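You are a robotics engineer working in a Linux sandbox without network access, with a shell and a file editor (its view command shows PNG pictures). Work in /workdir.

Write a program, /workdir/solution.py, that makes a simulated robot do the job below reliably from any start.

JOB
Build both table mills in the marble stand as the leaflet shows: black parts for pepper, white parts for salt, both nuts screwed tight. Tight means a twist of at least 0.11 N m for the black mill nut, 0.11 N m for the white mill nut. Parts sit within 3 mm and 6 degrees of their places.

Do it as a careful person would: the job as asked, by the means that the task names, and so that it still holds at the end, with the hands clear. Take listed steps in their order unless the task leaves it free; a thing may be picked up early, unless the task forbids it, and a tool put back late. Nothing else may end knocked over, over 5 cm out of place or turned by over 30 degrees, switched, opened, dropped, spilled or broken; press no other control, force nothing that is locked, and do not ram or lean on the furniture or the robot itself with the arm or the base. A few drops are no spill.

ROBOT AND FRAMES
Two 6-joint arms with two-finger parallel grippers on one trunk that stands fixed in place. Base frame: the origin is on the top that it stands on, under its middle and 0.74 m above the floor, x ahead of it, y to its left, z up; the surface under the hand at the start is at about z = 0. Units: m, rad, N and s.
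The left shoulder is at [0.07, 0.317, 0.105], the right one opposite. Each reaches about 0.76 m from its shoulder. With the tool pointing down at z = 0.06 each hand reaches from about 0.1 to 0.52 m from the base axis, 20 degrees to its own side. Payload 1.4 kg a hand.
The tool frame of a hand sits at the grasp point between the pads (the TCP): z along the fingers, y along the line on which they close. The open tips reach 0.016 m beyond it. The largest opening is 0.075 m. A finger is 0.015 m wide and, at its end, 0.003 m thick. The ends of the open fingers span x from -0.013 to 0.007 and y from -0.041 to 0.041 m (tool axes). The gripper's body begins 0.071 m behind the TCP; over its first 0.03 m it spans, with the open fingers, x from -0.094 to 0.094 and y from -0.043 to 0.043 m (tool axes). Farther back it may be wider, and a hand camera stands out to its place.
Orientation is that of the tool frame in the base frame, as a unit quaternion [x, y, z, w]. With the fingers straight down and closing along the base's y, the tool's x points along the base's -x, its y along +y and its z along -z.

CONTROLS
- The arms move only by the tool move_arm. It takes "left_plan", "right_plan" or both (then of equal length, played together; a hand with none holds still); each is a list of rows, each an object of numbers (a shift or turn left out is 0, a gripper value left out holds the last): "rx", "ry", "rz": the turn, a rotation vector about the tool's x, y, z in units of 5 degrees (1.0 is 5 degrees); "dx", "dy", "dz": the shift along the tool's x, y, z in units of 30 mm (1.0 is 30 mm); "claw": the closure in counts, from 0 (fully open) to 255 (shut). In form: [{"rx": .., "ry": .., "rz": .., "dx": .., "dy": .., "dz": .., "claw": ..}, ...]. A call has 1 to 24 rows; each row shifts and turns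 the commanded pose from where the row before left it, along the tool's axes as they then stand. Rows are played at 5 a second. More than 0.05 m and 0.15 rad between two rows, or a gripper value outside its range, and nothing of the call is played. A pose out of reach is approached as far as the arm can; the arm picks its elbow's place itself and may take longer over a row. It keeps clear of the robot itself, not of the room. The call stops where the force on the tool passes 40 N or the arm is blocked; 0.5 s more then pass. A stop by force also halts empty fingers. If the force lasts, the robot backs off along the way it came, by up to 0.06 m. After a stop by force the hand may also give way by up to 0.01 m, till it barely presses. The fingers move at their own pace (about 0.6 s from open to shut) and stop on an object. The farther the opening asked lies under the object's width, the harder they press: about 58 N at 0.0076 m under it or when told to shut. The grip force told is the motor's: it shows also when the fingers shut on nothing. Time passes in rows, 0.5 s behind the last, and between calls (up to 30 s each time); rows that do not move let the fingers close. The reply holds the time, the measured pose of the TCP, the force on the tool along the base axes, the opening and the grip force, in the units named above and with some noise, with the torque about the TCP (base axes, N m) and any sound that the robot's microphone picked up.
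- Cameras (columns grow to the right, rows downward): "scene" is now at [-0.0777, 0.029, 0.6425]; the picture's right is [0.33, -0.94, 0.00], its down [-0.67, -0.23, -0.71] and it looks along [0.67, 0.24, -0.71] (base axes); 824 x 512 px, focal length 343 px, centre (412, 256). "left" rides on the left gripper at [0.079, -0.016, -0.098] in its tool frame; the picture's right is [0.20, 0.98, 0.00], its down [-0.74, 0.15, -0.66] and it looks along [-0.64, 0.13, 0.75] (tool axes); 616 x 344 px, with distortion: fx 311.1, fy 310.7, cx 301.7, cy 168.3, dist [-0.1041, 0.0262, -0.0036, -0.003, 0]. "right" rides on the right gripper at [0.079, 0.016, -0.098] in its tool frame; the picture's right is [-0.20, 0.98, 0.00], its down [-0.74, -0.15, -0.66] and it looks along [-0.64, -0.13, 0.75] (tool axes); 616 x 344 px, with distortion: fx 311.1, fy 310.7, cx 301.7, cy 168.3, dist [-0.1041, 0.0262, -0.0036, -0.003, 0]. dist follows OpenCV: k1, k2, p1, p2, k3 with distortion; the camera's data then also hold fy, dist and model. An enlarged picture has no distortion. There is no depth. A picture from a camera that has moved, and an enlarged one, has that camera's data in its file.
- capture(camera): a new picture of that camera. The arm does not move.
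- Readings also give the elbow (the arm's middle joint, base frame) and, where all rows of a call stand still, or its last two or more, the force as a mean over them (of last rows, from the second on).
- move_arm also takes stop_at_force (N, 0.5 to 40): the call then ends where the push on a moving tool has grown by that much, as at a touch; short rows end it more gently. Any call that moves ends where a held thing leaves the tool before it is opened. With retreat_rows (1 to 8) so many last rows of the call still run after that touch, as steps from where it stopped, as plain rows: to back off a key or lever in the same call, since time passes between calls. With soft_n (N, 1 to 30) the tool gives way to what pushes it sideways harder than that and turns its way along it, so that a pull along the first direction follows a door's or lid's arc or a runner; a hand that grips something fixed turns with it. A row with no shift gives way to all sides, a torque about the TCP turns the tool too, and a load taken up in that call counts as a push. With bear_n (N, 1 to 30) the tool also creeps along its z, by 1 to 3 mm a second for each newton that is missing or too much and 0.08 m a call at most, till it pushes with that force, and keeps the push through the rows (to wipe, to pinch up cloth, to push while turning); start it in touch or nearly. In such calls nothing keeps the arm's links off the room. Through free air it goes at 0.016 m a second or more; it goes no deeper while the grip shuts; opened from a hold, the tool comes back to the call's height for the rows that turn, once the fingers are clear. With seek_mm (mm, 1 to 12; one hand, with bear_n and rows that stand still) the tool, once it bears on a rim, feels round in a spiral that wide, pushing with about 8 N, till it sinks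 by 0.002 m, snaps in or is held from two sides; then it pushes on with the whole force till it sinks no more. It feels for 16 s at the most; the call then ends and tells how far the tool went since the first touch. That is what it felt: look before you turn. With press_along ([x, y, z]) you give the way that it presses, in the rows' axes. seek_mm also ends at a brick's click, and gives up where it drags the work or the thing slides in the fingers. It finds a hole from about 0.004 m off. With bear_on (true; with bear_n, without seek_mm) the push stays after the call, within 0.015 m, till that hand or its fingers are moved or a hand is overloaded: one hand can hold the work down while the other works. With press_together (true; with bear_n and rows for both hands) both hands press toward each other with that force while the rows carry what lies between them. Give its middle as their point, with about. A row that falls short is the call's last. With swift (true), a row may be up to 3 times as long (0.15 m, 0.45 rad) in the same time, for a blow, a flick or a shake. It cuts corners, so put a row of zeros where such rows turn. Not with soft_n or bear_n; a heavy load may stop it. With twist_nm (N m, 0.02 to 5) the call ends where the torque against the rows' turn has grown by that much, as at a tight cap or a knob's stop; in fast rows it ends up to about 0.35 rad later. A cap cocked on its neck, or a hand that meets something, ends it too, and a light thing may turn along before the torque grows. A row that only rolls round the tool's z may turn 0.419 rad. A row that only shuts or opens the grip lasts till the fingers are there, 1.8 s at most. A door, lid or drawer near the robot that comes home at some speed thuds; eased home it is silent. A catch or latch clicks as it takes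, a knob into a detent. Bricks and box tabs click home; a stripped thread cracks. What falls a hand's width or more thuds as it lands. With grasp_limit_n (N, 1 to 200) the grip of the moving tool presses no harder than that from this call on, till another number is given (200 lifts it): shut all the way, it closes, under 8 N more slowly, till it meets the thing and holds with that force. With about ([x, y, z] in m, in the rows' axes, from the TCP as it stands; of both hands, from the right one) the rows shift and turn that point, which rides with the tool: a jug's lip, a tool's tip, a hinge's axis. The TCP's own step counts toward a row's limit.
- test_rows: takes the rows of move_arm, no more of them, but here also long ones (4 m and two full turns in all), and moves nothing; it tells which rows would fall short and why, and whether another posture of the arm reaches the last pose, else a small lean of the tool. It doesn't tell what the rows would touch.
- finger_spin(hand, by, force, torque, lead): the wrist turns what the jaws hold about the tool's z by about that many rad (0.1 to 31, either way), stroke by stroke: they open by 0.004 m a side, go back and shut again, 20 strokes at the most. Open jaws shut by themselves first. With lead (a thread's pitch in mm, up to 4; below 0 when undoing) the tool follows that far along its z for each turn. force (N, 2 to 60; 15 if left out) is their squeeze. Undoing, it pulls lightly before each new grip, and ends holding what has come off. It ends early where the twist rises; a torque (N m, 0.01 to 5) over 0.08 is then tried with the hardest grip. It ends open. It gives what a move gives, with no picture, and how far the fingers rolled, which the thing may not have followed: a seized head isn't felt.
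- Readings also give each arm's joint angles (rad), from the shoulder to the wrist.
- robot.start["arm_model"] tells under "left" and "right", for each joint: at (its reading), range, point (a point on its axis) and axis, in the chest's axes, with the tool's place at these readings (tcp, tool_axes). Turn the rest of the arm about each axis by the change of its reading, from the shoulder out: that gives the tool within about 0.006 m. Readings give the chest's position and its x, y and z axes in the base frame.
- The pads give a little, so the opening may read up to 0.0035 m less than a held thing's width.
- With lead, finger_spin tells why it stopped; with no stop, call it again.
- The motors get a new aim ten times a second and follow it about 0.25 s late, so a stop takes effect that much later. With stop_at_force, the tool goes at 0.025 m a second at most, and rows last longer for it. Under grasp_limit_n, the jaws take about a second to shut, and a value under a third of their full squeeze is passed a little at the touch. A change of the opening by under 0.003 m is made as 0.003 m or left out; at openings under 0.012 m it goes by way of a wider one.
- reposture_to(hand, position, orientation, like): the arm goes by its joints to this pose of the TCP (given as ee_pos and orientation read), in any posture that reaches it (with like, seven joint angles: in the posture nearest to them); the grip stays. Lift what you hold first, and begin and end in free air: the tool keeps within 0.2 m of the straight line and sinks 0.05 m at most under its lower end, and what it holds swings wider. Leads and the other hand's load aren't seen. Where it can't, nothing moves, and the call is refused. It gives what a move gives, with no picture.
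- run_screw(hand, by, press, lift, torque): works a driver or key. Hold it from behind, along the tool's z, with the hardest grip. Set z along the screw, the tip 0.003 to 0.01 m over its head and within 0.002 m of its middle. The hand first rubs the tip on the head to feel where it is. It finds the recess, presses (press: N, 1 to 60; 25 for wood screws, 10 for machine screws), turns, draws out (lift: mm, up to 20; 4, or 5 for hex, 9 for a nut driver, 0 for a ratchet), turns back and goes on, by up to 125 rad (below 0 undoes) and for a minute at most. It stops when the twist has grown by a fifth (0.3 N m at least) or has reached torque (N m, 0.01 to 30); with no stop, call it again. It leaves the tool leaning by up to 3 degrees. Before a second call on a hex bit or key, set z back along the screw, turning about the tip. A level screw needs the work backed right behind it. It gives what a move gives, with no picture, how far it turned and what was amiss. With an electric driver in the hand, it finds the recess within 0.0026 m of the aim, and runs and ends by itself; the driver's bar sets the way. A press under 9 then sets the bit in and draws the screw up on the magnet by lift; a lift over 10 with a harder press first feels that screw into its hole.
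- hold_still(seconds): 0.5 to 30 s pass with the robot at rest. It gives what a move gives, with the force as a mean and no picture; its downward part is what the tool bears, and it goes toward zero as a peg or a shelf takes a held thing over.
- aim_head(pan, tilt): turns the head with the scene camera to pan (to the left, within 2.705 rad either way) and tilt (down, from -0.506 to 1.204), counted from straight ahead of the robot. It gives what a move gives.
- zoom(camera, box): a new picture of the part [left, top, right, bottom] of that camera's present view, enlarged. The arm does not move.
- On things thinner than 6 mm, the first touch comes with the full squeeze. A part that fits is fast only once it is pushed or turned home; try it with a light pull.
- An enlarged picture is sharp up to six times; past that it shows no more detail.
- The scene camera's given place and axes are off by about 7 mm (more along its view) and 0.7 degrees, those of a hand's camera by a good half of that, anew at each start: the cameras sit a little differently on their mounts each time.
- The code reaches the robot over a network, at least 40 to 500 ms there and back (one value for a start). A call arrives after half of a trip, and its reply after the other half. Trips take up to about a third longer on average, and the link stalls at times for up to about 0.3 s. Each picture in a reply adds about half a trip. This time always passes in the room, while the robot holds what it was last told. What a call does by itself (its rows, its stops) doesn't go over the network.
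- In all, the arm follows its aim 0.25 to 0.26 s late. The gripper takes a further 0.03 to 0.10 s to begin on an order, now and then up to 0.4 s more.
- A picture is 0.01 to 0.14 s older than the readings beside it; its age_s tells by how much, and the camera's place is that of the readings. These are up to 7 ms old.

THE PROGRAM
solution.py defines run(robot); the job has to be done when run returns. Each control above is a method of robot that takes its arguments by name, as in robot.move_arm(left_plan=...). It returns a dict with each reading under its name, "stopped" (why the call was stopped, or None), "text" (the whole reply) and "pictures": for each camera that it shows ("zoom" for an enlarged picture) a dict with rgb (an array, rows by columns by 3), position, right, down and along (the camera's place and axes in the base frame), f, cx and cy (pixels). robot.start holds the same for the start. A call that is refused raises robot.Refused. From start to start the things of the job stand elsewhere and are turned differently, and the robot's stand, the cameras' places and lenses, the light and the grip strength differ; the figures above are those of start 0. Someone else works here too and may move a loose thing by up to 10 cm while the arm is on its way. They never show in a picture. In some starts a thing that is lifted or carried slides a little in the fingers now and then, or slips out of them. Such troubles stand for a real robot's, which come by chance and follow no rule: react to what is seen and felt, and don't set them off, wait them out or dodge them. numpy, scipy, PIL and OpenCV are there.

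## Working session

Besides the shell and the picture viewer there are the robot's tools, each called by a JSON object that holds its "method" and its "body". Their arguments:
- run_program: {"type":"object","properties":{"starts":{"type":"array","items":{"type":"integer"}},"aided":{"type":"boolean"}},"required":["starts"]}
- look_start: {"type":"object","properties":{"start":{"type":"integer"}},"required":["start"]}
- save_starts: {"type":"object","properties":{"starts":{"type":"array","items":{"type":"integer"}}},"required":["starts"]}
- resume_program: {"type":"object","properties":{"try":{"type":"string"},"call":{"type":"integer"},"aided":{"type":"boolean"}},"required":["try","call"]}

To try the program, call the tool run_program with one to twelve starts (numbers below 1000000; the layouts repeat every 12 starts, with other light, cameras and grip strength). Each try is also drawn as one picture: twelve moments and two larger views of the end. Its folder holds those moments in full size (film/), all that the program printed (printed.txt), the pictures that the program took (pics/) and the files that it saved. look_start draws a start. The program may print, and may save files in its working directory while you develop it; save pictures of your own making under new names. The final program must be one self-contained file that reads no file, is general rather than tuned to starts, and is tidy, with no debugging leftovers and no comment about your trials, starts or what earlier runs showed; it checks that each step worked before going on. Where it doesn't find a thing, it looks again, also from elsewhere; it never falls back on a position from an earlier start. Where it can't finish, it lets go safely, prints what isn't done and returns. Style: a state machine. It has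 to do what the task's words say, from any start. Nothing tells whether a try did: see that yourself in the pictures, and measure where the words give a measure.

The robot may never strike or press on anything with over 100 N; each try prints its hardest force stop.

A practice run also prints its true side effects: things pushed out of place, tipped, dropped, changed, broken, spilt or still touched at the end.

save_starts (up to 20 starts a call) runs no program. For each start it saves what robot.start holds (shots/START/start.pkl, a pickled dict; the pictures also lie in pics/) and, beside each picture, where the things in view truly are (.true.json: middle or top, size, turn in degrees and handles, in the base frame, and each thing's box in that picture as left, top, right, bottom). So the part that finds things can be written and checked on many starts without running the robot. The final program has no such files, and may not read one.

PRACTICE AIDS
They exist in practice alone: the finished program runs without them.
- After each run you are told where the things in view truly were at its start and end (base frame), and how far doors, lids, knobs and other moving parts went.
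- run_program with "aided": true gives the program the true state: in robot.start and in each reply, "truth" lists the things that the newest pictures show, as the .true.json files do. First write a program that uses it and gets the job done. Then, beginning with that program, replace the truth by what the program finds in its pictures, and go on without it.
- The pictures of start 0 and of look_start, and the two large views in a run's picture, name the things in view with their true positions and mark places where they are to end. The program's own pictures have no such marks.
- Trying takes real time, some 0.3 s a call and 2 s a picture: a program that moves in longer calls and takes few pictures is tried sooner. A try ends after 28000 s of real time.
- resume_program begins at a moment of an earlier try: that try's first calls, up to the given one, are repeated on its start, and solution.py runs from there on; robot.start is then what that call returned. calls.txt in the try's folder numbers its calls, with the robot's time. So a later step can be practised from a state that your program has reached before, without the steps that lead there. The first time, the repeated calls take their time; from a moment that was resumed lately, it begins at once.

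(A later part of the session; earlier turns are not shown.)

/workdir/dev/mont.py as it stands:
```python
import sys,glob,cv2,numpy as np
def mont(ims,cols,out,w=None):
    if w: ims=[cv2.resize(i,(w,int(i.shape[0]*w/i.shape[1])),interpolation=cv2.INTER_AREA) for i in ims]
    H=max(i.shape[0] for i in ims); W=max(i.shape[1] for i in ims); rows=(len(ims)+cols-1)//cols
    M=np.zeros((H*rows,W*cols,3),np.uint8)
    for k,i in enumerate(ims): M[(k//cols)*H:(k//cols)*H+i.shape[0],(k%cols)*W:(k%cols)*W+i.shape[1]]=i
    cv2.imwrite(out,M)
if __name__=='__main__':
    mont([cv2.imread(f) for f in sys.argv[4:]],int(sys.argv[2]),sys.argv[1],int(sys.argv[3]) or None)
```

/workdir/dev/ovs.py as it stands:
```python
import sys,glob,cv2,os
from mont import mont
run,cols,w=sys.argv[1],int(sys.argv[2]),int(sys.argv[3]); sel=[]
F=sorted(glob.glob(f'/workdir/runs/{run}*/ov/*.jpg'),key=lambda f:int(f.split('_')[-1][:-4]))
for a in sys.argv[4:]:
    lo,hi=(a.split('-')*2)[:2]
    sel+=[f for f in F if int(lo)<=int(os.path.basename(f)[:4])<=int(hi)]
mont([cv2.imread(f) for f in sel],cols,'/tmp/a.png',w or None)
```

{"method": "run_program", "body": {"starts": [0,1,3,5], "aided": true}}

```text
start 0: the program ran to its end; ended at 370 s after 507 calls; force stops 0; side effects: none; picture: runs/018_start0/film.png
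truly, at the start (base frame, m): marble mill stand middle [0.369, 0.289, 0.013], turned -86.0 degrees; peppercorn jar middle [0.52, -0.117, 0.074], turned 154.0 degrees; mill spring middle [0.138, 0.457, 0.008], turned 65.0 degrees; black grinding ring middle [0.351, 0.465, 0.012], turned -31.0 degrees; black grinding cone middle [0.281, 0.469, 0.01], turned 119.0 degrees; steel mill crown middle [0.451, 0.103, 0.025], turned 59.0 degrees; rock salt jar middle [0.335, 0.073, 0.074], turned -123.0 degrees; white grinding ring middle [0.574, 0.466, 0.012], turned 4.0 degrees; white grinding cone middle [0.421, 0.439, 0.01], turned -165.0 degrees; steel mill crown middle [0.47, 0.013, 0.025], turned 148.0 degrees; black mill nut middle [0.473, 0.509, 0.009], turned -36.0 degrees; white mill nut middle [0.479, 0.214, 0.009], turned -27.0 degrees; red crossbar middle [0.4, -0.3, 0.021], turned 0.0 degrees; bar rest middle [0.4, -0.255, 0.007], turned 0.0 degrees; funnel bridge middle [0.4, -0.215, 0.018], turned 0.0 degrees; black thumb nut middle [0.465, -0.43, 0.009], turned -180.0 degrees
truly, at the end (base frame, m): marble mill stand middle [0.369, 0.289, 0.013], turned -86.0 degrees; peppercorn jar middle [0.477, 0.31, 0.031], turned -90.0 degrees; mill spring middle [0.508, 0.209, 0.006], turned 72.0 degrees; black grinding ring middle [0.351, 0.465, 0.012], turned -31.0 degrees; black grinding cone middle [0.281, 0.469, 0.01], turned 119.0 degrees; steel mill crown middle [0.451, 0.103, 0.025], turned 59.0 degrees; rock salt jar middle [0.38, 0.234, 0.086], turned -90.0 degrees; white grinding ring middle [0.574, 0.466, 0.012], turned 4.0 degrees; white grinding cone middle [0.421, 0.439, 0.01], turned -165.0 degrees; steel mill crown middle [0.47, 0.013, 0.025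], turned 148.0 degrees; black mill nut middle [0.473, 0.509, 0.009], turned -36.0 degrees; white mill nut middle [0.479, 0.214, 0.009], turned -27.0 degrees
RECOVER
[291 t258 cpu44] SURVEY
   ! 292 ['heard: thud, thud']
    stand [371.4 290.7] -86.0 lack [] clutter 12 crs0.83 crs0.82 cob0.87 cow0.88 nub0.85 nuw0.93 riw0.94 rib0.91 sps0.67 sps0.63
[318 t266 cpu51] PICK left steel spring [511.1 207.2   8. ]  lean 0.4
    recog 321 spring+0.0:0.61/0.58 spring-0.0:0.42/0.37 spring+1.0:0.42/0.37 spring+1.0:0.41/0.37 pale 1.04 off [  1.8   5.3 -12.1]
[323 t285 cpu52] PICK right steel spring [ 526.  -548.8    8. ]  lean 0.45
    recog 328 spring+1.0:0.45/0.41 spring-0.0:0.43/0.38 spring+0.0:0.39/0.33 spring+1.0:0.37/0.31 pale 0.33 off [ 29.  -14.7 -19.2]
pick: the steel spring is not where it was seen
[328 t294 cpu52] RECOVER
[329 t297 cpu52] SURVEY
    stand [371.3 290.7] -86.0 lack [('spring', 'steel')] clutter 12 crs0.83 crs0.81 cob0.88 cow0.88 nub0.85 nuw0.93 riw0.94 rib0.91 sps0.61L
choose: neither hand can get at the steel spring
[356 t302 cpu59] RECOVER
[356 t302 cpu59] SURVEY
    stand [371.3 290.7] -86.0 lack [('spring', 'steel')] clutter 12 crs0.83 crs0.81 cob0.88 cow0.87 nub0.85 nuw0.93 riw0.94 rib0.91 sps0.61L
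choose: neither hand can get at the steel spring
[380 t302 cpu65] RECOVER
[380 t302 cpu65] SURVEY
    stand [371.3 290.7] -86.0 lack [('spring', 'steel')] clutter 12 crs0.83 crs0.81 cob0.88 cow0.87 nub0.86 nuw0.93 riw0.94 rib0.91 sps0.61L
choose: neither hand can get at the steel spring
[405 t302 cpu71] RECOVER
[405 t302 cpu71] SURVEY
    stand [371.3 290.7] -86.0 lack [('spring', 'steel')] clutter 12 crs0.83 crs0.81 cob0.88 cow0.87 nub0.85 nuw0.93 riw0.94 rib0.91 sps0.61L
choose: neither hand can get at the steel spring
[430 t302 cpu77] RECOVER
[430 t302 cpu77] SURVEY
    stand [371.3 290.7] -86.0 lack [('spring', 'steel')] clutter 12 crs0.83 crs0.81 cob0.88 cow0.87 nub0.85 nuw0.93 riw0.94 rib0.91 sps0.61L
choose: neither hand can get at the steel spring
[456 t302 cpu84] RECOVER
[456 t302 cpu84] SURVEY
    stand [371.3 290.7] -86.0 lack [('spring', 'steel')] clutter 12 crs0.83 crs0.82 cob0.88 cow0.88 nub0.85 nuw0.93 riw0.94 rib0.91 sps0.61L
choose: neither hand can get at the steel spring
[481 t302 cpu91] RECOVER
[481 t302 cpu91] SURVEY
    stand [371.3 290.7] -86.0 lack [('spring', 'steel')] clutter 12 crs0.84 crs0.81 cob0.88 cow0.87 nub0.85 nuw0.93 riw0.94 rib0.91 sps0.61L
choose: neither hand can get at the steel spring
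[507 t302 cpu97] GIVE_UP
not done: the pepper mill lacks its spring, ring, cone, crown, nut
not done: the salt mill lacks its spring, ring, cone, crown, nut
[507 t302 cpu97] END

start 1: the program ran to its end; ended at 1585 s after 1700 calls; force stops 0; side effects: none; picture: runs/018_start1/film.png
truly, at the start (base frame, m): marble mill stand middle [0.312, 0.384, 0.013], turned -88.0 degrees; peppercorn jar middle [0.242, 0.067, 0.074], turned -109.0 degrees; mill spring middle [0.375, 0.201, 0.008], turned 155.0 degrees; black grinding ring middle [0.216, 0.576, 0.012], turned -27.0 degrees; black grinding cone middle [0.235, 0.187, 0.01], turned -142.0 degrees; steel mill crown middle [0.332, 0.037, 0.025], turned -16.0 degrees; rock salt jar middle [0.148, 0.178, 0.074], turned 73.0 degrees; mill spring middle [0.14, 0.485, 0.008], turned 35.0 degrees; white grinding ring middle [0.413, 0.468, 0.012], turned 43.0 degrees; white grinding cone middle [0.294, 0.238, 0.01], turned 167.0 degrees; steel mill crown middle [0.333, 0.143, 0.025], turned 11.0 degrees; black mill nut middle [0.325, 0.584, 0.009], turned -145.0 degrees; white mill nut middle [0.447, 0.168, 0.009], turned 34.0 degrees; red crossbar middle [0.35, -0.25, 0.021], turned 0.0 degrees; black thumb nut middle [0.415, -0.38, 0.009], turned -180.0 degrees; bar rest middle [0.35, -0.205, 0.007], turned 0.0 degrees
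truly, at the end (base frame, m): marble mill stand middle [0.313, 0.384, 0.013], turned -88.0 degrees; peppercorn jar middle [0.32, 0.441, 0.086], turned 96.0 degrees; mill spring middle [0.322, 0.328, 0.116], turned 150.0 degrees; steel mill crown middle [0.32, 0.44, 0.127], turned -128.0 degrees; rock salt jar middle [0.321, 0.328, 0.086], turned 6.0 degrees; white grinding ring middle [0.321, 0.328, 0.12], turned -173.0 degrees; steel mill crown middle [0.321, 0.328, 0.127], turned -79.0 degrees; black mill nut middle [0.32, 0.441, 0.16], turned 38.0 degrees; white mill nut middle [0.321, 0.328, 0.162], turned 76.0 degrees; mill parts board middle [0.195, 0.385, 0.01], turned -90.0 degrees; leaflet middle [0.581, 0.221, 0.133], turned -91.0 degrees
rue [  0.    0.  143.5   0.    0. ]  l[ -0.7  -0.9 144.4]0.83/0.84
    stroke 1674 143.68 False False [2.  0.8 1.4] [-0.03, 0.08, 0.0] [('b', 302.0, 96.0), ('w', 221.0, 86.0)]
      1675 G [ -0.1  -0.  143.3] 0.2 true [  0.    0.  143.5   0.    0. ]  l[ -0.7  -0.9 144.1]0.82/0.86
    stroke 1676 143.3 False False [-0.5  0.  -0.3] [-0.03, 0.0, -0.03] [('b', 302.0, 96.0), ('w', 136.0, 86.0)]
      1677 G [ -0.1   0.  143.2] 0.2 true [  0.    0.  143.5   0.    0. ]  l[ -0.8  -0.9 144. ]0.83/0.85
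    stroke 1679 143.22 False False [ 0.1  0.6 -1. ] [0.0, -0.02, -0.04] [('b', 302.0, 96.0), ('w', 51.0, 84.0)]
      1680 G [  0.   -0.  142.9] 0.3 true [  0.    0.  142.5   0.    0. ]  l[ -0.6  -0.9 143.7]0.81/0.85
    stroke 1681 142.93 False False [ 0.  -0.1  0.3] [0.01, 0.02, -0.03] [('b', 302.0, 96.0), ('w', 327.0, 80.0)]
      1682 G [ -0.   -0.  142.8] 0.2 true [  0.    0.  142.5   0.    0. ]  l[ -0.5  -0.7 143.3]0.83/0.86
    stroke 1683 142.79 False False [1.1 0.2 0.4] [0.0, -0.02, -0.02] [('b', 302.0, 96.0), ('w', 243.0, 78.0)]
      1684 G [ -0.1   0.1 142.6] 0.3 true [  0.    0.  142.5   0.    0. ]  l[ -0.6  -0.5 143.1]0.82/0.86
    stroke 1686 142.62 False False [-1.8  0.4 -1.4] [0.02, 0.0, -0.02] [('b', 302.0, 96.0), ('w', 169.0, 65.0)]
      1687 G [ -0.1   0.  142.5] 0.0 true [  0.    0.  142.5   0.    0. ]  l[ -0.6  -0.6 143. ]0.81/0.85
    stroke 1689 142.46 False False [-0.2  0.2 -0.5] [-0.01, -0.02, -0.04] [('b', 302.0, 96.0), ('w', 86.0, 62.0)]
      1690 G [ -0.2   0.1 142.2] 0.3 true [  0.    0.  142.5   0.    0. ]  l[ -0.7  -0.5 142.7]0.82/0.82
    stroke 1691 142.24 False False [-0.7  0.2 -0.9] [-0.01, -0.02, -0.02] [('b', 302.0, 96.0), ('w', 5.0, 59.0)]
      1692 G [ -0.1   0.  142.1] 0.3 true [  0.    0.  141.5   0.    0. ]  l[ -0.5  -0.6 142.7]0.82/0.82
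    stroke 1693 142.13 False False [-0.9  0.7 -0.8] [-0.02, -0.03, -0.04] [('b', 302.0, 96.0), ('w', 304.0, 33.0)]
      1694 G [ -0.1   0.  142. ] 0.3 true [  0.    0.  141.5   0.    0. ]  l[ -0.5  -0.5 142.4]0.82/0.79
    stroke 1696 141.99 False False [0.3 0.  0.5] [-0.01, -0.02, -0.01] [('b', 302.0, 96.0), ('w', 220.0, 29.0)]
      1697 G [ -0.    0.  141.8] 0.4 true [  0.    0.  141.5   0.    0. ]  l[ -0.5  -0.6 142.3]0.81/0.79
    stroke 1699 141.78 False False [-0.9  1.  -1. ] [0.03, -0.04, 0.0] [('b', 302.0, 96.0), ('w', 141.0, 22.0)]
      1700 G [ -0.1   0.  141.6] 0.2 true [  0.    0.  141.5   0.    0. ]  l[ -0.5  -0.5 142.1]0.83/0.79
RuntimeError('cap')
[1701 t1585 cpu227] END

start 3: the program ran to its end; ended at 1494 s after 1259 calls; force stops 0; side effects: none; picture: runs/018_start3/film.png
truly, at the start (base frame, m): marble mill stand middle [0.368, 0.299, 0.013], turned -89.0 degrees; peppercorn jar middle [0.404, 0.023, 0.074], turned 116.0 degrees; mill spring middle [0.451, 0.374, 0.008], turned -151.0 degrees; black grinding ring middle [0.417, 0.106, 0.012], turned -120.0 degrees; black grinding cone middle [0.407, 0.441, 0.01], turned -131.0 degrees; steel mill crown middle [0.558, -0.094, 0.025], turned -149.0 degrees; rock salt jar middle [0.208, 0.096, 0.074], turned -10.0 degrees; mill spring middle [0.292, 0.373, 0.008], turned 109.0 degrees; white grinding ring middle [0.142, 0.427, 0.012], turned -114.0 degrees; steel mill crown middle [0.315, 0.092, 0.025], turned 99.0 degrees; white mill nut middle [0.397, -0.076, 0.009], turned 50.0 degrees; red crossbar middle [0.4, -0.3, 0.021], turned 0.0 degrees; bar rest middle [0.4, -0.255, 0.007], turned 0.0 degrees; funnel bridge middle [0.4, -0.215, 0.018], turned 0.0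 degrees; black thumb nut middle [0.465, -0.43, 0.009], turned -180.0 degrees; red press base middle [0.35, -0.465, 0.097], turned -90.0 degrees
truly, at the end (base frame, m): marble mill stand middle [0.368, 0.299, 0.013], turned -89.0 degrees; peppercorn jar middle [0.377, 0.355, 0.086], turned 22.0 degrees; mill spring middle [0.378, 0.245, 0.116], turned -139.0 degrees; black grinding ring middle [0.376, 0.355, 0.12], turned 150.0 degrees; black grinding cone middle [0.376, 0.355, 0.134], turned 142.0 degrees; steel mill crown middle [0.378, 0.245, 0.127], turned -147.0 degrees; rock salt jar middle [0.378, 0.245, 0.086], turned -29.0 degrees; steel mill crown middle [0.377, 0.355, 0.127], turned 18.0 degrees; black mill nut middle [0.377, 0.355, 0.16], turned 31.0 degrees; white mill nut middle [0.378, 0.245, 0.16], turned 60.0 degrees
 2.1 -0.8] [-0.03, 0.02, -0.01] [('b', 9.0, 22.0), ('w', 125.0, 49.0)]
      1215 G [  0.1  -0.1 142. ] 0.2 true [  0.    0.  141.5   0.    0. ]  l[ -0.3  -0.5 142.3]0.77/0.76
    stroke 1217 141.97 False False [-1.6 -0.2 -0.7] [-0.04, 0.01, -0.02] [('b', 9.0, 22.0), ('w', 38.0, 49.0)]
      1218 G [  0.1  -0.2 141.8] 0.3 true [  0.    0.  141.5   0.    0. ]  l[ -0.2  -0.6 142.1]0.77/0.77
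    stroke 1220 141.77 False False [-1.  -0.1  0.3] [-0.03, -0.03, -0.01] [('b', 9.0, 22.0), ('w', 319.0, 40.0)]
      1221 G [  0.1  -0.1 141.5] 0.7 true [  0.    0.  141.5   0.    0. ]  l[ -0.2  -0.4 141.8]0.77/0.68
    stroke 1223 141.52 False False [-1.1  1.3 -1.4] [-0.04, -0.01, -0.03] [('b', 9.0, 22.0), ('w', 234.0, 39.0)]
      1224 G [  0.1  -0.2 141.2] 0.2 true [  0.    0.  141.5   0.    0. ]  l[ -0.4  -0.8 141.8]0.76/0.70
    stroke 1226 141.2 False False [-0.8 -0.2 -1.2] [0.0, 0.0, -0.01] [('b', 9.0, 22.0), ('w', 184.0, 2.0)]
      1227 G [  0.   -0.1 141.1] 0.7 true [  0.    0.  140.5   0.    0. ]  l[ -0.3  -0.4 141.4]0.76/0.65
    stroke 1228 141.13 False False [-0.6  1.  -1. ] [-0.04, -0.01, -0.01] [('b', 9.0, 22.0), ('w', 95.0, 2.0)]
      1229 G [ -0.2   0.2 141.4] 1.2 true [  0.    0.  140.5   0.    0. ]  l[  1.1   1.6 140. ]0.76/0.67
    stroke 1230 141.37 False False [-0.5  0.3  0. ] [0.02, -0.02, 0.0] [('b', 9.0, 22.0), ('w', 32.0, -21.0)]
      1231 G [ -0.1   0.1 141. ] 1.0 true [  0.    0.  140.5   0.    0. ]  l[  0.4   0.7 140.4]0.75/0.66
    stroke 1234 141.0 13.0 0 [-2.8  0.7  4.3] [-0.13, -0.1, 0.02] [('b', 9.0, 22.0), ('w', 306.0, -23.0)]
      1237 G [  0.   -0.1 140.6] 0.8 true [  0.    0.  140.5   0.    0. ]  l[  0.2   0.1 140.4]0.76/0.67
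    stroke 1241 140.58 13.538461538461538 0 [-1.3  0.   3.4] [-0.12, -0.04, 0.02] [('b', 9.0, 22.0), ('w', 216.0, -23.0)]
      1244 G [  0.1  -0.1 140.4] 0.9 true [  0.    0.  140.5   0.    0. ]  l[  0.6   0.4 139.9]0.76/0.68
      stop 1247 row 16 : the torque grew by the am [ 0.6 -0.2  2.2]
    stroke 1247 140.44 14.076923076923077 1 [ 0.6 -0.2  2.2] [0.03, -0.06, -0.02] [('b', 9.0, 22.0), ('w', 128.0, -24.0)]
      1250 G [  0.1  -0.2 140.2] 0.3 true [  0.    0.  139.5   0.    0. ]  l[ -0.1  -0.5 140.5]0.77/0.65
      stop 1253 row 12 : the torque grew by the am [-1.1 -0.2  1.4]
    stroke 1253 140.18 14.615384615384615 2 [-1.1 -0.2  1.4] [0.09, -0.01, -0.04] [('b', 9.0, 22.0), ('w', 89.0, -26.0)]
the nut of the salt mill is tight
[1257 t1492 cpu153] INSPECT
both mills are built
[1259 t1492 cpu153] END

start 5: the program ran to its end; ended at 582 s after 550 calls; force stops 0; side effects: none; picture: runs/018_start5/film.png
truly, at the start (base frame, m): marble mill stand middle [0.29, 0.274, 0.013], turned -93.0 degrees; peppercorn jar middle [0.39, 0.026, 0.074], turned 3.0 degrees; mill spring middle [0.302, 0.082, 0.008], turned 33.0 degrees; black grinding ring middle [0.346, 0.527, 0.012], turned -144.0 degrees; black grinding cone middle [0.567, 0.394, 0.01], turned 140.0 degrees; steel mill crown middle [0.15, -0.104, 0.025], turned -178.0 degrees; rock salt jar middle [0.06, 0.128, 0.074], turned -156.0 degrees; mill spring middle [0.251, 0.133, 0.008], turned 84.0 degrees; white grinding ring middle [0.246, 0.496, 0.012], turned 103.0 degrees; steel mill crown middle [0.146, 0.045, 0.025], turned -81.0 degrees; black mill nut middle [0.399, 0.281, 0.009], turned -88.0 degrees; white mill nut middle [0.357, -0.045, 0.009], turned 75.0 degrees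; funnel bridge middle [0.35, -0.265, 0.018], turned 0.0 degrees; red crossbar middle [0.35, -0.35, 0.021], turned 0.0 degrees; bar rest middle [0.35, -0.305, 0.007], turned 0.0 degrees; black thumb nut middle [0.415, -0.48, 0.009], turned -180.0 degrees
truly, at the end (base frame, m): 
2.6]0.66/0.67
the cone of the pepper mill is in place
[384 t459 cpu48] PICK left white cone [292.5 437.3  10. ]  lean 0.35
    recog 387 cone+1.0:0.86/0.87 cone+1.0:0.86/0.87 nut-1.0:0.58/0.58 cone-1.0:0.43/0.41 pale 2.08 off [-3.1  5.3  6.3]
      look 389 0.81 [ 4.   0.8 63.5]
      look 391 0.76 [ 2.1 -0.5 37.7]
      look 393 0.73 [ 1.8 -1.2 26.6]
      stop 395 row 4 : the held thing left the to [2.  0.4 0.9]
pick: the left arm stopped in row 4 (left hand): the held thing left the tool
[395 t475 cpu49] RECOVER
[397 t479 cpu49] SURVEY
    stand [291.2 274.9] -93.0 lack [] clutter 10 crs0.79 crs0.79 nuw0.93 cow0.89U nub0.81
choose: neither hand can get at the white cone
[415 t483 cpu53] RECOVER
[415 t483 cpu53] SURVEY
    stand [291.1 274.9] -93.0 lack [] clutter 10 crs0.79 crs0.79 nuw0.93 cow0.89U nub0.81
choose: neither hand can get at the white cone
[430 t483 cpu57] RECOVER
[430 t483 cpu57] SURVEY
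    stand [291.2 274.9] -93.0 lack [] clutter 10 crs0.79 crs0.78 nuw0.93 cow0.89U nub0.81
choose: neither hand can get at the white cone
[445 t483 cpu61] RECOVER
[445 t483 cpu61] SURVEY
    stand [291.1 274.9] -93.0 lack [] clutter 10 crs0.79 crs0.79 nuw0.93 cow0.89U nub0.81
choose: neither hand can get at the white cone
[460 t483 cpu66] RECOVER
[460 t483 cpu66] SURVEY
    stand [291.2 274.9] -93.0 lack [] clutter 10 crs0.79 crs0.78 nuw0.93 cow0.89U nub0.81
choose: neither hand can get at the white cone
[475 t483 cpu70] RECOVER
[475 t483 cpu70] SURVEY
    stand [291.1 274.9] -93.0 lack [] clutter 10 crs0.80 crs0.79 nuw0.93 cow0.89U nub0.81
choose: neither hand can get at the white cone
[490 t483 cpu74] RECOVER
[490 t483 cpu74] SURVEY
    stand [291.1 274.9] -93.0 lack [] clutter 10 crs0.79 crs0.79 nuw0.93 cow0.89U nub0.81
choose: neither hand can get at the white cone
[505 t483 cpu78] RECOVER
[505 t483 cpu78] SURVEY
    stand [291.2 274.9] -93.0 lack [] clutter 10 crs0.79 crs0.79 nuw0.93 cow0.89U nub0.81
choose: neither hand can get at the white cone
[520 t483 cpu82] RECOVER
[520 t483 cpu82] SURVEY
    stand [291.1 274.9] -93.0 lack [] clutter 10 crs0.80 crs0.78 nuw0.93 cow0.89U nub0.81
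choose: neither hand can get at the white cone
[535 t483 cpu86] RECOVER
[535 t483 cpu86] SURVEY
    stand [291.1 274.9] -93.0 lack [] clutter 10 crs0.79 crs0.78 nuw0.93 cow0.89U nub0.81
choose: neither hand can get at the white cone
[550 t483 cpu91] GIVE_UP
not done: the pepper mill lacks its crown, nut
not done: the salt mill lacks its cone, crown, nut
[550 t483 cpu91] END
```

```bash
cd /workdir/runs; cat > ../dev/lg.sh <<'E'
#!/bin/sh
# lg.sh RUN : state-level log
grep -v -E '^ +([0-9]+ G|look|grip|stroke|stop|recog)' /workdir/runs/$1*/printed.txt | cut -c1-${2:-150}
E
chmod +x ../dev/lg.sh; sed -n 1,200p 018_start0/printed.txt | cut -c1-200 | head -90
```

```text
[2 t0 cpu0] WAKE
[15 t16 cpu1] SURVEY
    stand [371.5 290.5] -86.0 lack [] clutter 11 crs0.79 jab0.72 jaw0.87 crs0.80 cob0.88 cow0.88 nuw0.95 nub0.86 riw0.94 rib0.91 sps0.73 sps0.75
[40 t16 cpu9] PICK right black jar [ 526.4 -119.    74. ]  lean 0.5
    recog 43 jar+1.0:0.72/0.79 jar+1.0:0.72/0.79 pale 0.33 off [-9.5 -3.3 -9.9]
      look 45 0.79 [ 31.4  -0.4 118.2]
      look 47 0.78 [33.   0.6 93.6]
      look 49 0.76 [35.4  0.  82.4]
      grip 52 [35.4 -0.  82.4] -> [33.6 -0.4 82.4] [-0.5  0.  -0.9] w 0.0503 0.7
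[52 t42 cpu10] DELIVER
      stop 55 row 15 (right hand): the force on  [-0.6 -1.8 -0.9]
[57 t52 cpu10] SURVEY
    stand [371.5 290.5] -86.0 lack [] clutter 11 jab0.86 crs0.79 jaw0.86 crs0.80 cob0.88 cow0.88 nuw0.95 nub0.85 riw0.94 rib0.91 sps0.75 sps0.72
[83 t57 cpu17] PICK left black jar [195.   14.8  74. ]  lean 0.5
    recog 86 jar+1.0:0.72/0.80 jar+1.0:0.72/0.79 pale 0.31 off [ 3.9  4.7 -4. ]
      look 88 0.73 [ 34.5   3.2 116.8]
      look 90 0.71 [32.9 -0.7 93.6]
      look 92 0.69 [35.8  0.  83.2]
      look 94 0.72 [34.   0.1 81.9]
      grip 97 [34.  -0.  81.9] -> [34.2 -0.1 80.6] [-0.5  0.  -0.9] w 0.0504 0.6
[97 t82 cpu18] DELIVER
      grip 100 [34.2 -0.1 80.6] -> [34.9 -0.3 79.9] [-0.5  0.  -0.9] w 0.0504 0.68
      106 G [-0.5  1.1 41.9] 2.3 true [-0.1  0.6 41.   3. ]  r[-0.8  0.2 42. ]0.95/0.61 s[-0.3  1.4 41.7]0.71/0.56 e[-1.8 -1.7 37.7]
      grip 108 [34.9 -0.3 79.9] -> [35.1 -0.6 80. ] [-0.5  0.  -0.9] w 0.0504 0.69
      110 G [-0.6 -0.1 24.5] 1.9 true [-1.1 -1.4 25.   1. ]  r[-1.2 -1.1 25.5]0.94/0.70 s[-1.1 -0.4 25.1]0.72/0.58 e[-1.2 -0.8 25.3]
      grip 112 [35.1 -0.6 80. ] -> [35.3 -0.7 80.2] [-0.5  0.  -0.9] w 0.0504 0.7
      114 G [-0.2  1.1 21.3] 0.6 true [-0.1 -0.4 22.   1. ]  r[-0.6  0.4 22.3]0.94/0.73 s[-0.8  0.5 22.1]0.75/0.58 e[ 0.1  0.9 21.6]
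      grip 116 [35.3 -0.7 80.2] -> [35.1 -0.4 80.1] [-0.5  0.  -0.9] w 0.0504 0.69
      118 G [-1.1  0.3 10.5] 0.8 true [-1.1 -1.4  9.   1. ]  r[0.1 3.3 8.6]0.91/0.74 s[-1.1  0.1  9.3]0.75/0.54 e[-0.4 -0.   8.4]
      grip 120 [35.1 -0.4 80.1] -> [36.1 -0.2 79.8] [-0.5  0.  -0.9] w 0.0504 0.69
      122 G [ 0.9 -0.3  2.2] 0.6 true [ 0.9 -1.4  0.   1. ]  r[2.1 2.5 0.1]0.91/0.75 s[ 1.2 -0.2  0.8]0.70/0.51 e[ 1.2 -0.2  1.6]
      126 G [0.5 0.3 1.2] 0.7 true [ 0.9 -0.4  0.   0. ]  r[1.1 1.5 0.5]0.89/0.70 s[0.5 0.1 0.7]0.71/0.81
the jar of the pepper mill is in place
[129 t116 cpu23] PICK left white jar [337.  74.  74.]  lean 0.55
    recog 132 jar+1.0:0.77/0.85 jar+1.0:0.77/0.84 pale 1.69 off [ 0.8  3.4 -4.8]
      look 134 0.79 [ 37.4   3.4 116.4]
      look 136 0.80 [38.  -0.9 91.2]
      look 138 0.80 [38.9 -1.1 79.7]
      look 140 0.79 [38.3 -0.5 79.8]
      grip 143 [38.3  0.  79.8] -> [37.7  0.1 80.1] [-0.5  0.  -0.9] w 0.0502 0.7
[143 t130 cpu24] DELIVER
      grip 146 [37.7  0.1 80.1] -> [38.2 -0.5 80.5] [-0.5  0.  -0.8] w 0.0499 0.77
      152 G [-2.8 -1.3 42.6] 1.9 true [-2.8 -1.7 42.   2. ]  r[-2.9 -1.2 42.7]0.96/0.81 s[-2.8 -1.3 42.9]0.85/0.67 e[-3.3 -0.8 39.1]
      grip 154 [38.2 -0.5 80.5] -> [38.3  0.1 80.8] [-0.5  0.  -0.8] w 0.0499 0.76
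      156 G [ 0.4 -0.1 24.8] 1.3 true [ 0.2 -0.7 25.   1. ]  r[ 0.4 -2.6 26.1]0.95/0.81 s[ 0.4  0.  25.4]0.83/0.64 e[ 0.3 -1.1 25.5]
      grip 158 [38.3  0.1 80.8] -> [38.2 -0.2 80.6] [-0.5  0.  -0.8] w 0.0499 0.76
      160 G [ 0.   1.6 21.9] 0.9 true [ 0.2  1.3 22.   1. ]  r[ 0.1 -1.1 23.3]0.95/0.83 s[ 0.2  1.8 22.6]0.82/0.61 e[ 0.4  1.3 21.7]
      grip 162 [38.2 -0.2 80.6] -> [38.1 -0.4 80.6] [-0.5  0.  -0.8] w 0.0499 0.75
      164 G [-1.   0.2 19.6] 0.6 true [-0.8  0.3 20.   0. ]  r[-0.9 -2.  20.9]0.95/0.80 s[-0.9  0.3 20.4]0.80/0.61 e[-1.1  0.2 19.8]
      grip 166 [38.1 -0.4 80.6] -> [37.9 -0.4 80.6] [-0.5  0.  -0.8] w 0.0499 0.74
      168 G [-0.5  0.2  9.9] 0.9 true [-0.8 -0.7 10.   1. ]  r[-0.5 -1.1 10.7]0.92/0.81 s[-0.4  0.3 10.5]0.77/0.55 e[-0.3  0.5  9.5]
      grip 170 [37.9 -0.4 80.6] -> [38.5 -0.1 80.3] [-0.5  0.  -0.8] w 0.0499 0.75
      172 G [-0.5 -0.3  0.4] 0.5 true [ 0.2 -0.7  0.   0. ]  r[-0.4 -1.5  1.1]0.88/0.73 s[-0.3 -0.2  0.9]0.74/0.52 e[ 0.2 -0.5  0.1]
      176 G [-0.3 -0.1  0.4] 0.1 true [-0.8 -0.7  0.   0. ]  r[-0.3 -1.2  1.1]0.89/0.82 s[-0.3 -0.2  0.8]0.77/0.84
the jar of the salt mill is in place
[179 t163 cpu28] PICK left steel spring [138.7 457.4   8. ]  lean 0.35
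    recog 183 spring+1.0:0.74/0.73 spring+1.0:0.73/0.72 spring+0.0:0.55/0.51 spring+0.0:0.44/0.39 pale 0.95 off [-4.4 -3.8 -1.1]
      look 185 0.72 [-1.5 -4.7 62.7]
      look 187 0.72 [ 4.7 -2.8 37.4]
      look 189 0.73 [ 0.7 -0.1 26.4]
      grip 192 [ 0.7 -0.  26.4] -> [ 0.9  0.  26. ] [-0.3 -0.  -0.9] w 0.0114 0.74
[192 t180 cpu29] DELIVER
      199 G [ -0.6   3.4 179.5] 2.2 true [ -1.   4. 178.   5.   0.]  l[  0.1   3.6 179.1]0.67/0.80 r[ -0.6   3.6 179.4]0.86/0.60 h0.61[  0.9   3.8 178.1] e[  0.3   1.1 174.2]
      202 G [ -1.5  -1.9 157.5] 1.4 true [ -2.  -2. 157.   3.   0.]  l[ -1.   -1.8 157.4]0.69/0.73 r[ -1.7  -1.9 157.4]0.90/0.68 h0.53[ -0.5  -1.3 154.2] e[ -1.6  -1.8 158.6]
      205 G [  0.5  -0.8 155.6] 1.0 true [  0.  -1. 155.   3.   0.]  l[  0.7  -0.8 155.4]0.68/0.80 r[  0.6  -0.7 155.8]0.88/0.68 h0.58[  0.7  -0.5 154.2] e[  1.1  -0.8 156.3]
      208 G [ -1.   -0.7 154.2] 0.7 true [ -1.   0. 154.   2.   0.]  l[ -0.8  -0.5 153.7]0.68/0.69 r[ -0.6  -0.5 154.7]0.88/0.67 h0.57[  0.1  -0.3 152.9] e[ -0.7   0.3 154.1]
      211 G [ -0.8  -0.5 153. ] 0.6 true [  0.   0. 153.   2.   0.]  l[ -0.5  -0.3 152.3]0.70/0.73 r[ -0.4  -0.6 153.6]0.87/0.70 h0.53[  1.4   0.2 149.4] e[ -0.4  -0.8 153.1]
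      214 G [  0.4  -0.1 141.8] 0.5 true [  1.   0. 142.   2.   0.]  l[  1.    0.1 141.1]0.68/0.71 r[  0.7   0.  142.2]0.97/0.64 h0.50[  1.    0.1 141.1] e[  0.8  -0.1 142.2]
      stop 215 row 5 : the force on the tool chan [-1.1 -0.4 -1.7]
      217 G [  0.8   0.3 139.4] 8.0 true [  1.   0. 139.   2.   0.]  l[  1.8   0.6 138.1]0.68/0.78 r[  1.5   0.3 140.3]0.96/0.58 h0.58[  3.5   1.2 135.2] e[  1.8   0.5 138.5]
      220 G [  1.2   0.8 146.3] 10.8 true [  1.   1. 146.   3.   0.]  l[  2.1   1.1 145.2]0.69/0.74 r[  1.7   0.9 146.9]0.96/0.54 h0.60[  3.5   1.9 141.8] e[  0.2  -0.  146.5]
      stop 221 row 6 : the force on the tool chan [-1.5  0.  -1. ]
      223 G [  1.    0.7 139.7] 5.5 true [  1.   1. 139.   2.   0.]  l[  2.7   1.1 138.6]0.68/0.69 r[  1.2   0.9 140. ]0.97/0.61 h0.63[  2.3   1.2 137.8] e[  1.8   1.4 139.1]
      226 G [  0.8   0.9 146.1] 5.4 true [  1.   1. 146.   2.   0.]  l[  1.7   1.1 145.2]0.69/0.72 r[  1.2   1.  146.7]0.97/0.66 h0.61[  3.8   1.8 142.3] e[  0.8   1.5 146.3]
      stop 227 row 6 : the force on the tool chan [-0.9  0.3 -1.7]
      229 G [  1.    0.6 140.3] 4.1 true [  1.   1. 140.   2.   1.]  l[  2.4   1.  139.1]0.68/0.75 r[  1.4   0.8 141. ]0.97/0.64 h0.59[  4.3   1.6 136.8] e[  3.    0.8 140.3]
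      232 G [  0.5   0.8 146.4] 5.2 true [  1.   1. 146.   2.   0.]  l[  1.2   1.1 145.5]0.69/0.72 r[  1.1   1.  147.1]0.96/0.62 h0.60[  3.6   1.7 142.8] e[ -0.6   0.5 146.5]
      stop 233 row 6 : the force on the tool chan [-0.8 -1.  -0.1]
      235 G [  1.    0.6 140.1] 4.0 true [  2.   0. 140.   2.   1.]  l[  1.9   0.9 139.2]0.69/0.71 r[  1.5   0.7 140.9]0.95/0.61 h0.59[  4.    1.4 136.7] e[  2.8   1.  140.4]
      238 G [  0.5   0.9 146.3] 4.4 true [  1.   1. 146.   2.   0.]  l[  1.    1.1 145.6]0.68/0.72 r[  0.8   0.9 146.9]0.96/0.64 h0.59[  1.7   1.2 144.8] e[ -1.5   0.9 146. ]
      stop 239 row 6 : the force on the tool chan [-2.3 -0.6 -0.2]
      241 G [  0.9   0.5 140.5] 2.0 true [  3.   1. 140.   1.   2.]  l[  2.    0.9 139.4]0.70/0.72 r[  1.5   0.8 141.5]0.96/0.65 h0.56[  4.1   1.3 137.8] e[  5.9   0.1 140.6]
      244 G [  0.8   0.4 146.2] 2.9 true [  2.   1. 145.   1.   1.]  l[  1.5   0.7 145.4]0.69/0.72 r[  1.3   0.6 147. ]0.97/0.61 h0.57[  4.2   1.2 143.3] e[ -0.8   1.1 146.1]
fit_in: the spring does not go down into the pepper mill
[244 t219 cpu36] RECOVER
[245 t222 cpu36] SURVEY
    stand [371.5 290.6] -86.0 lack [('spring', 'steel')] clutter 10 crs0.84 crs0.81 cob0.89 nuw0.95 cow0.89 rib0.90 riw0.87 sps0.84 nub0.85
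[267 t226 cpu42] DELIVER
      274 G [ -6.6   0.7 179.7] 1.2 true [ -5.   2. 176.   7.   0.]  l[ -2.4   2.  175.9]0.73/0.79 r[ -5.8   0.7 181.6]0.88/0.86 h0.63[ -3.1   1.9 176.2] e[ -1.9   0.8 171.6]
      277 G [  1.4   1.9 158. ] 0.9 true [  2.   2. 156.   7.   0.]  l[  2.7   2.2 157.5]0.72/0.85 r[  1.3   2.1 158.1]0.89/0.56 h0.59[  3.1   2.4 155.7] e[ -0.3  -0.7 160. ]
```

View /workdir/runs/018_start0/film.png

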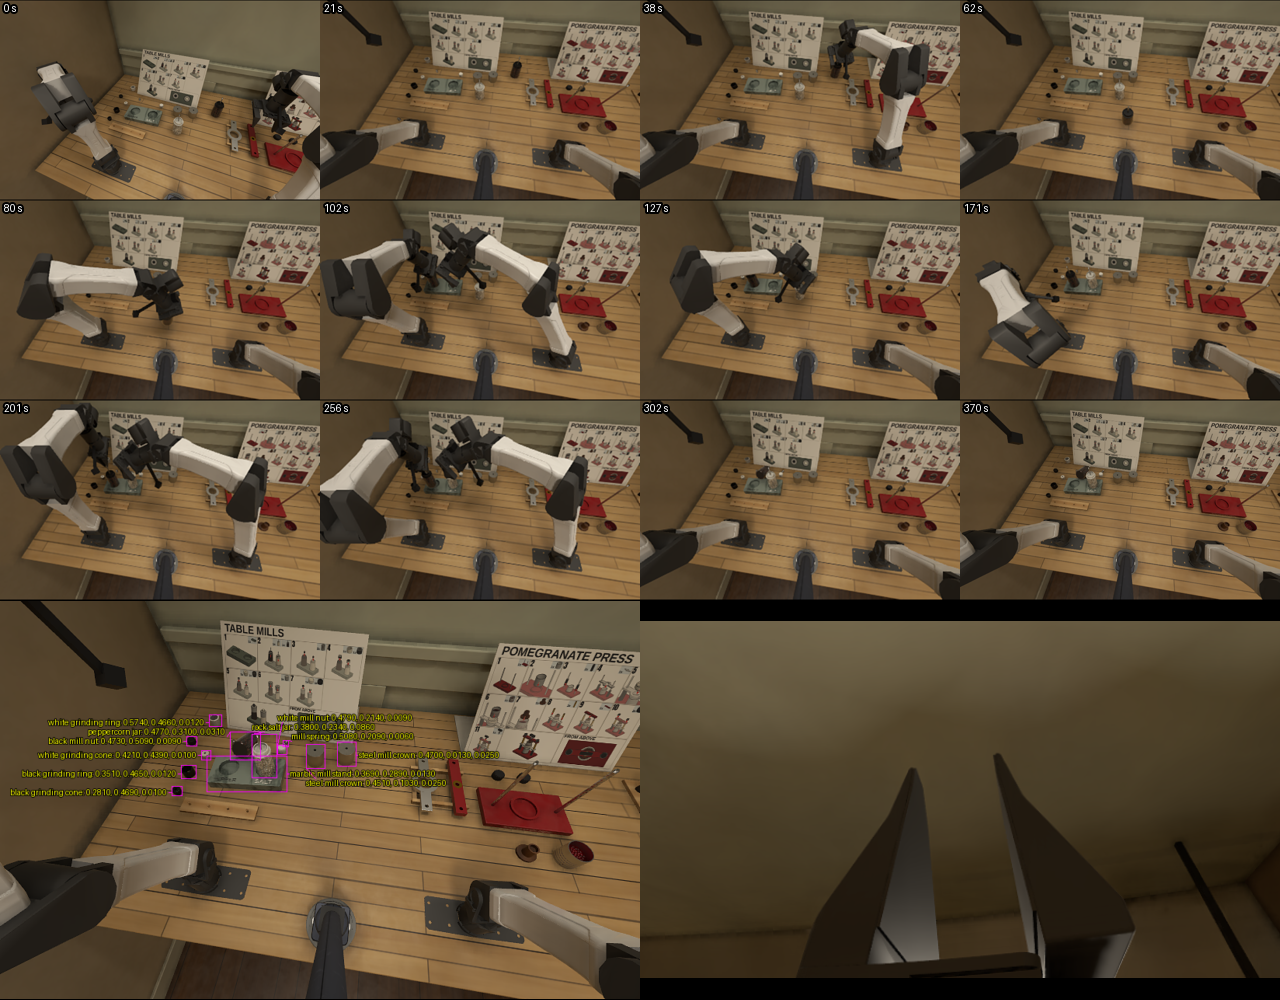

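```bash
cd /workdir/runs; sed -n 91,102p 018_start0/printed.txt | cut -c1-200; cd ../dev; python ovs.py 018_start0 4 480 213-223 283-290
```

```text
      280 G [  0.5   0.1 155.4] 1.0 true [  1.   0. 154.   7.   0.]  l[  1.9   0.4 154.7]0.73/0.70 r[  0.6   0.3 155.5]0.89/0.56 h0.60[  2.6   0.6 153.4] e[  0.7   0.6 155.8]
      283 G [  0.2  -0.7 142.5] 2.1 true [  0.  -1. 141.   7.   0.]  l[  1.5  -0.4 141.7]0.71/0.78 r[  0.4  -0.4 142.9]0.93/0.52 h0.59[  1.7  -0.4 140.8] e[  0.   -1.6 142.1]
      286 G [ 0.2 -0.4 96.6] 0.5 true [ 0. -1. 96.  1.  0.]  l[ 1.5 -0.1 96. ]0.74/0.63 r[ 0.2 -0.2 96.6]0.72/0.70 h0.63[ 1.9 -0.1 95.4] e[-0.9  0.2 97.1]
      no mill in left 289
      no mill in right 290
check: the spring is not seen at the pepper mill
[290 t256 cpu44] RECOVER
[291 t258 cpu44] SURVEY
   ! 292 ['heard: thud, thud']
    stand [371.4 290.7] -86.0 lack [] clutter 12 crs0.83 crs0.82 cob0.87 cow0.88 nub0.85 nuw0.93 riw0.94 rib0.91 sps0.67 sps0.63
[318 t266 cpu51] PICK left steel spring [511.1 207.2   8. ]  lean 0.4
    recog 321 spring+0.0:0.61/0.58 spring-0.0:0.42/0.37 spring+1.0:0.42/0.37 spring+1.0:0.41/0.37 pale 1.04 off [  1.8   5.3 -12.1]
```

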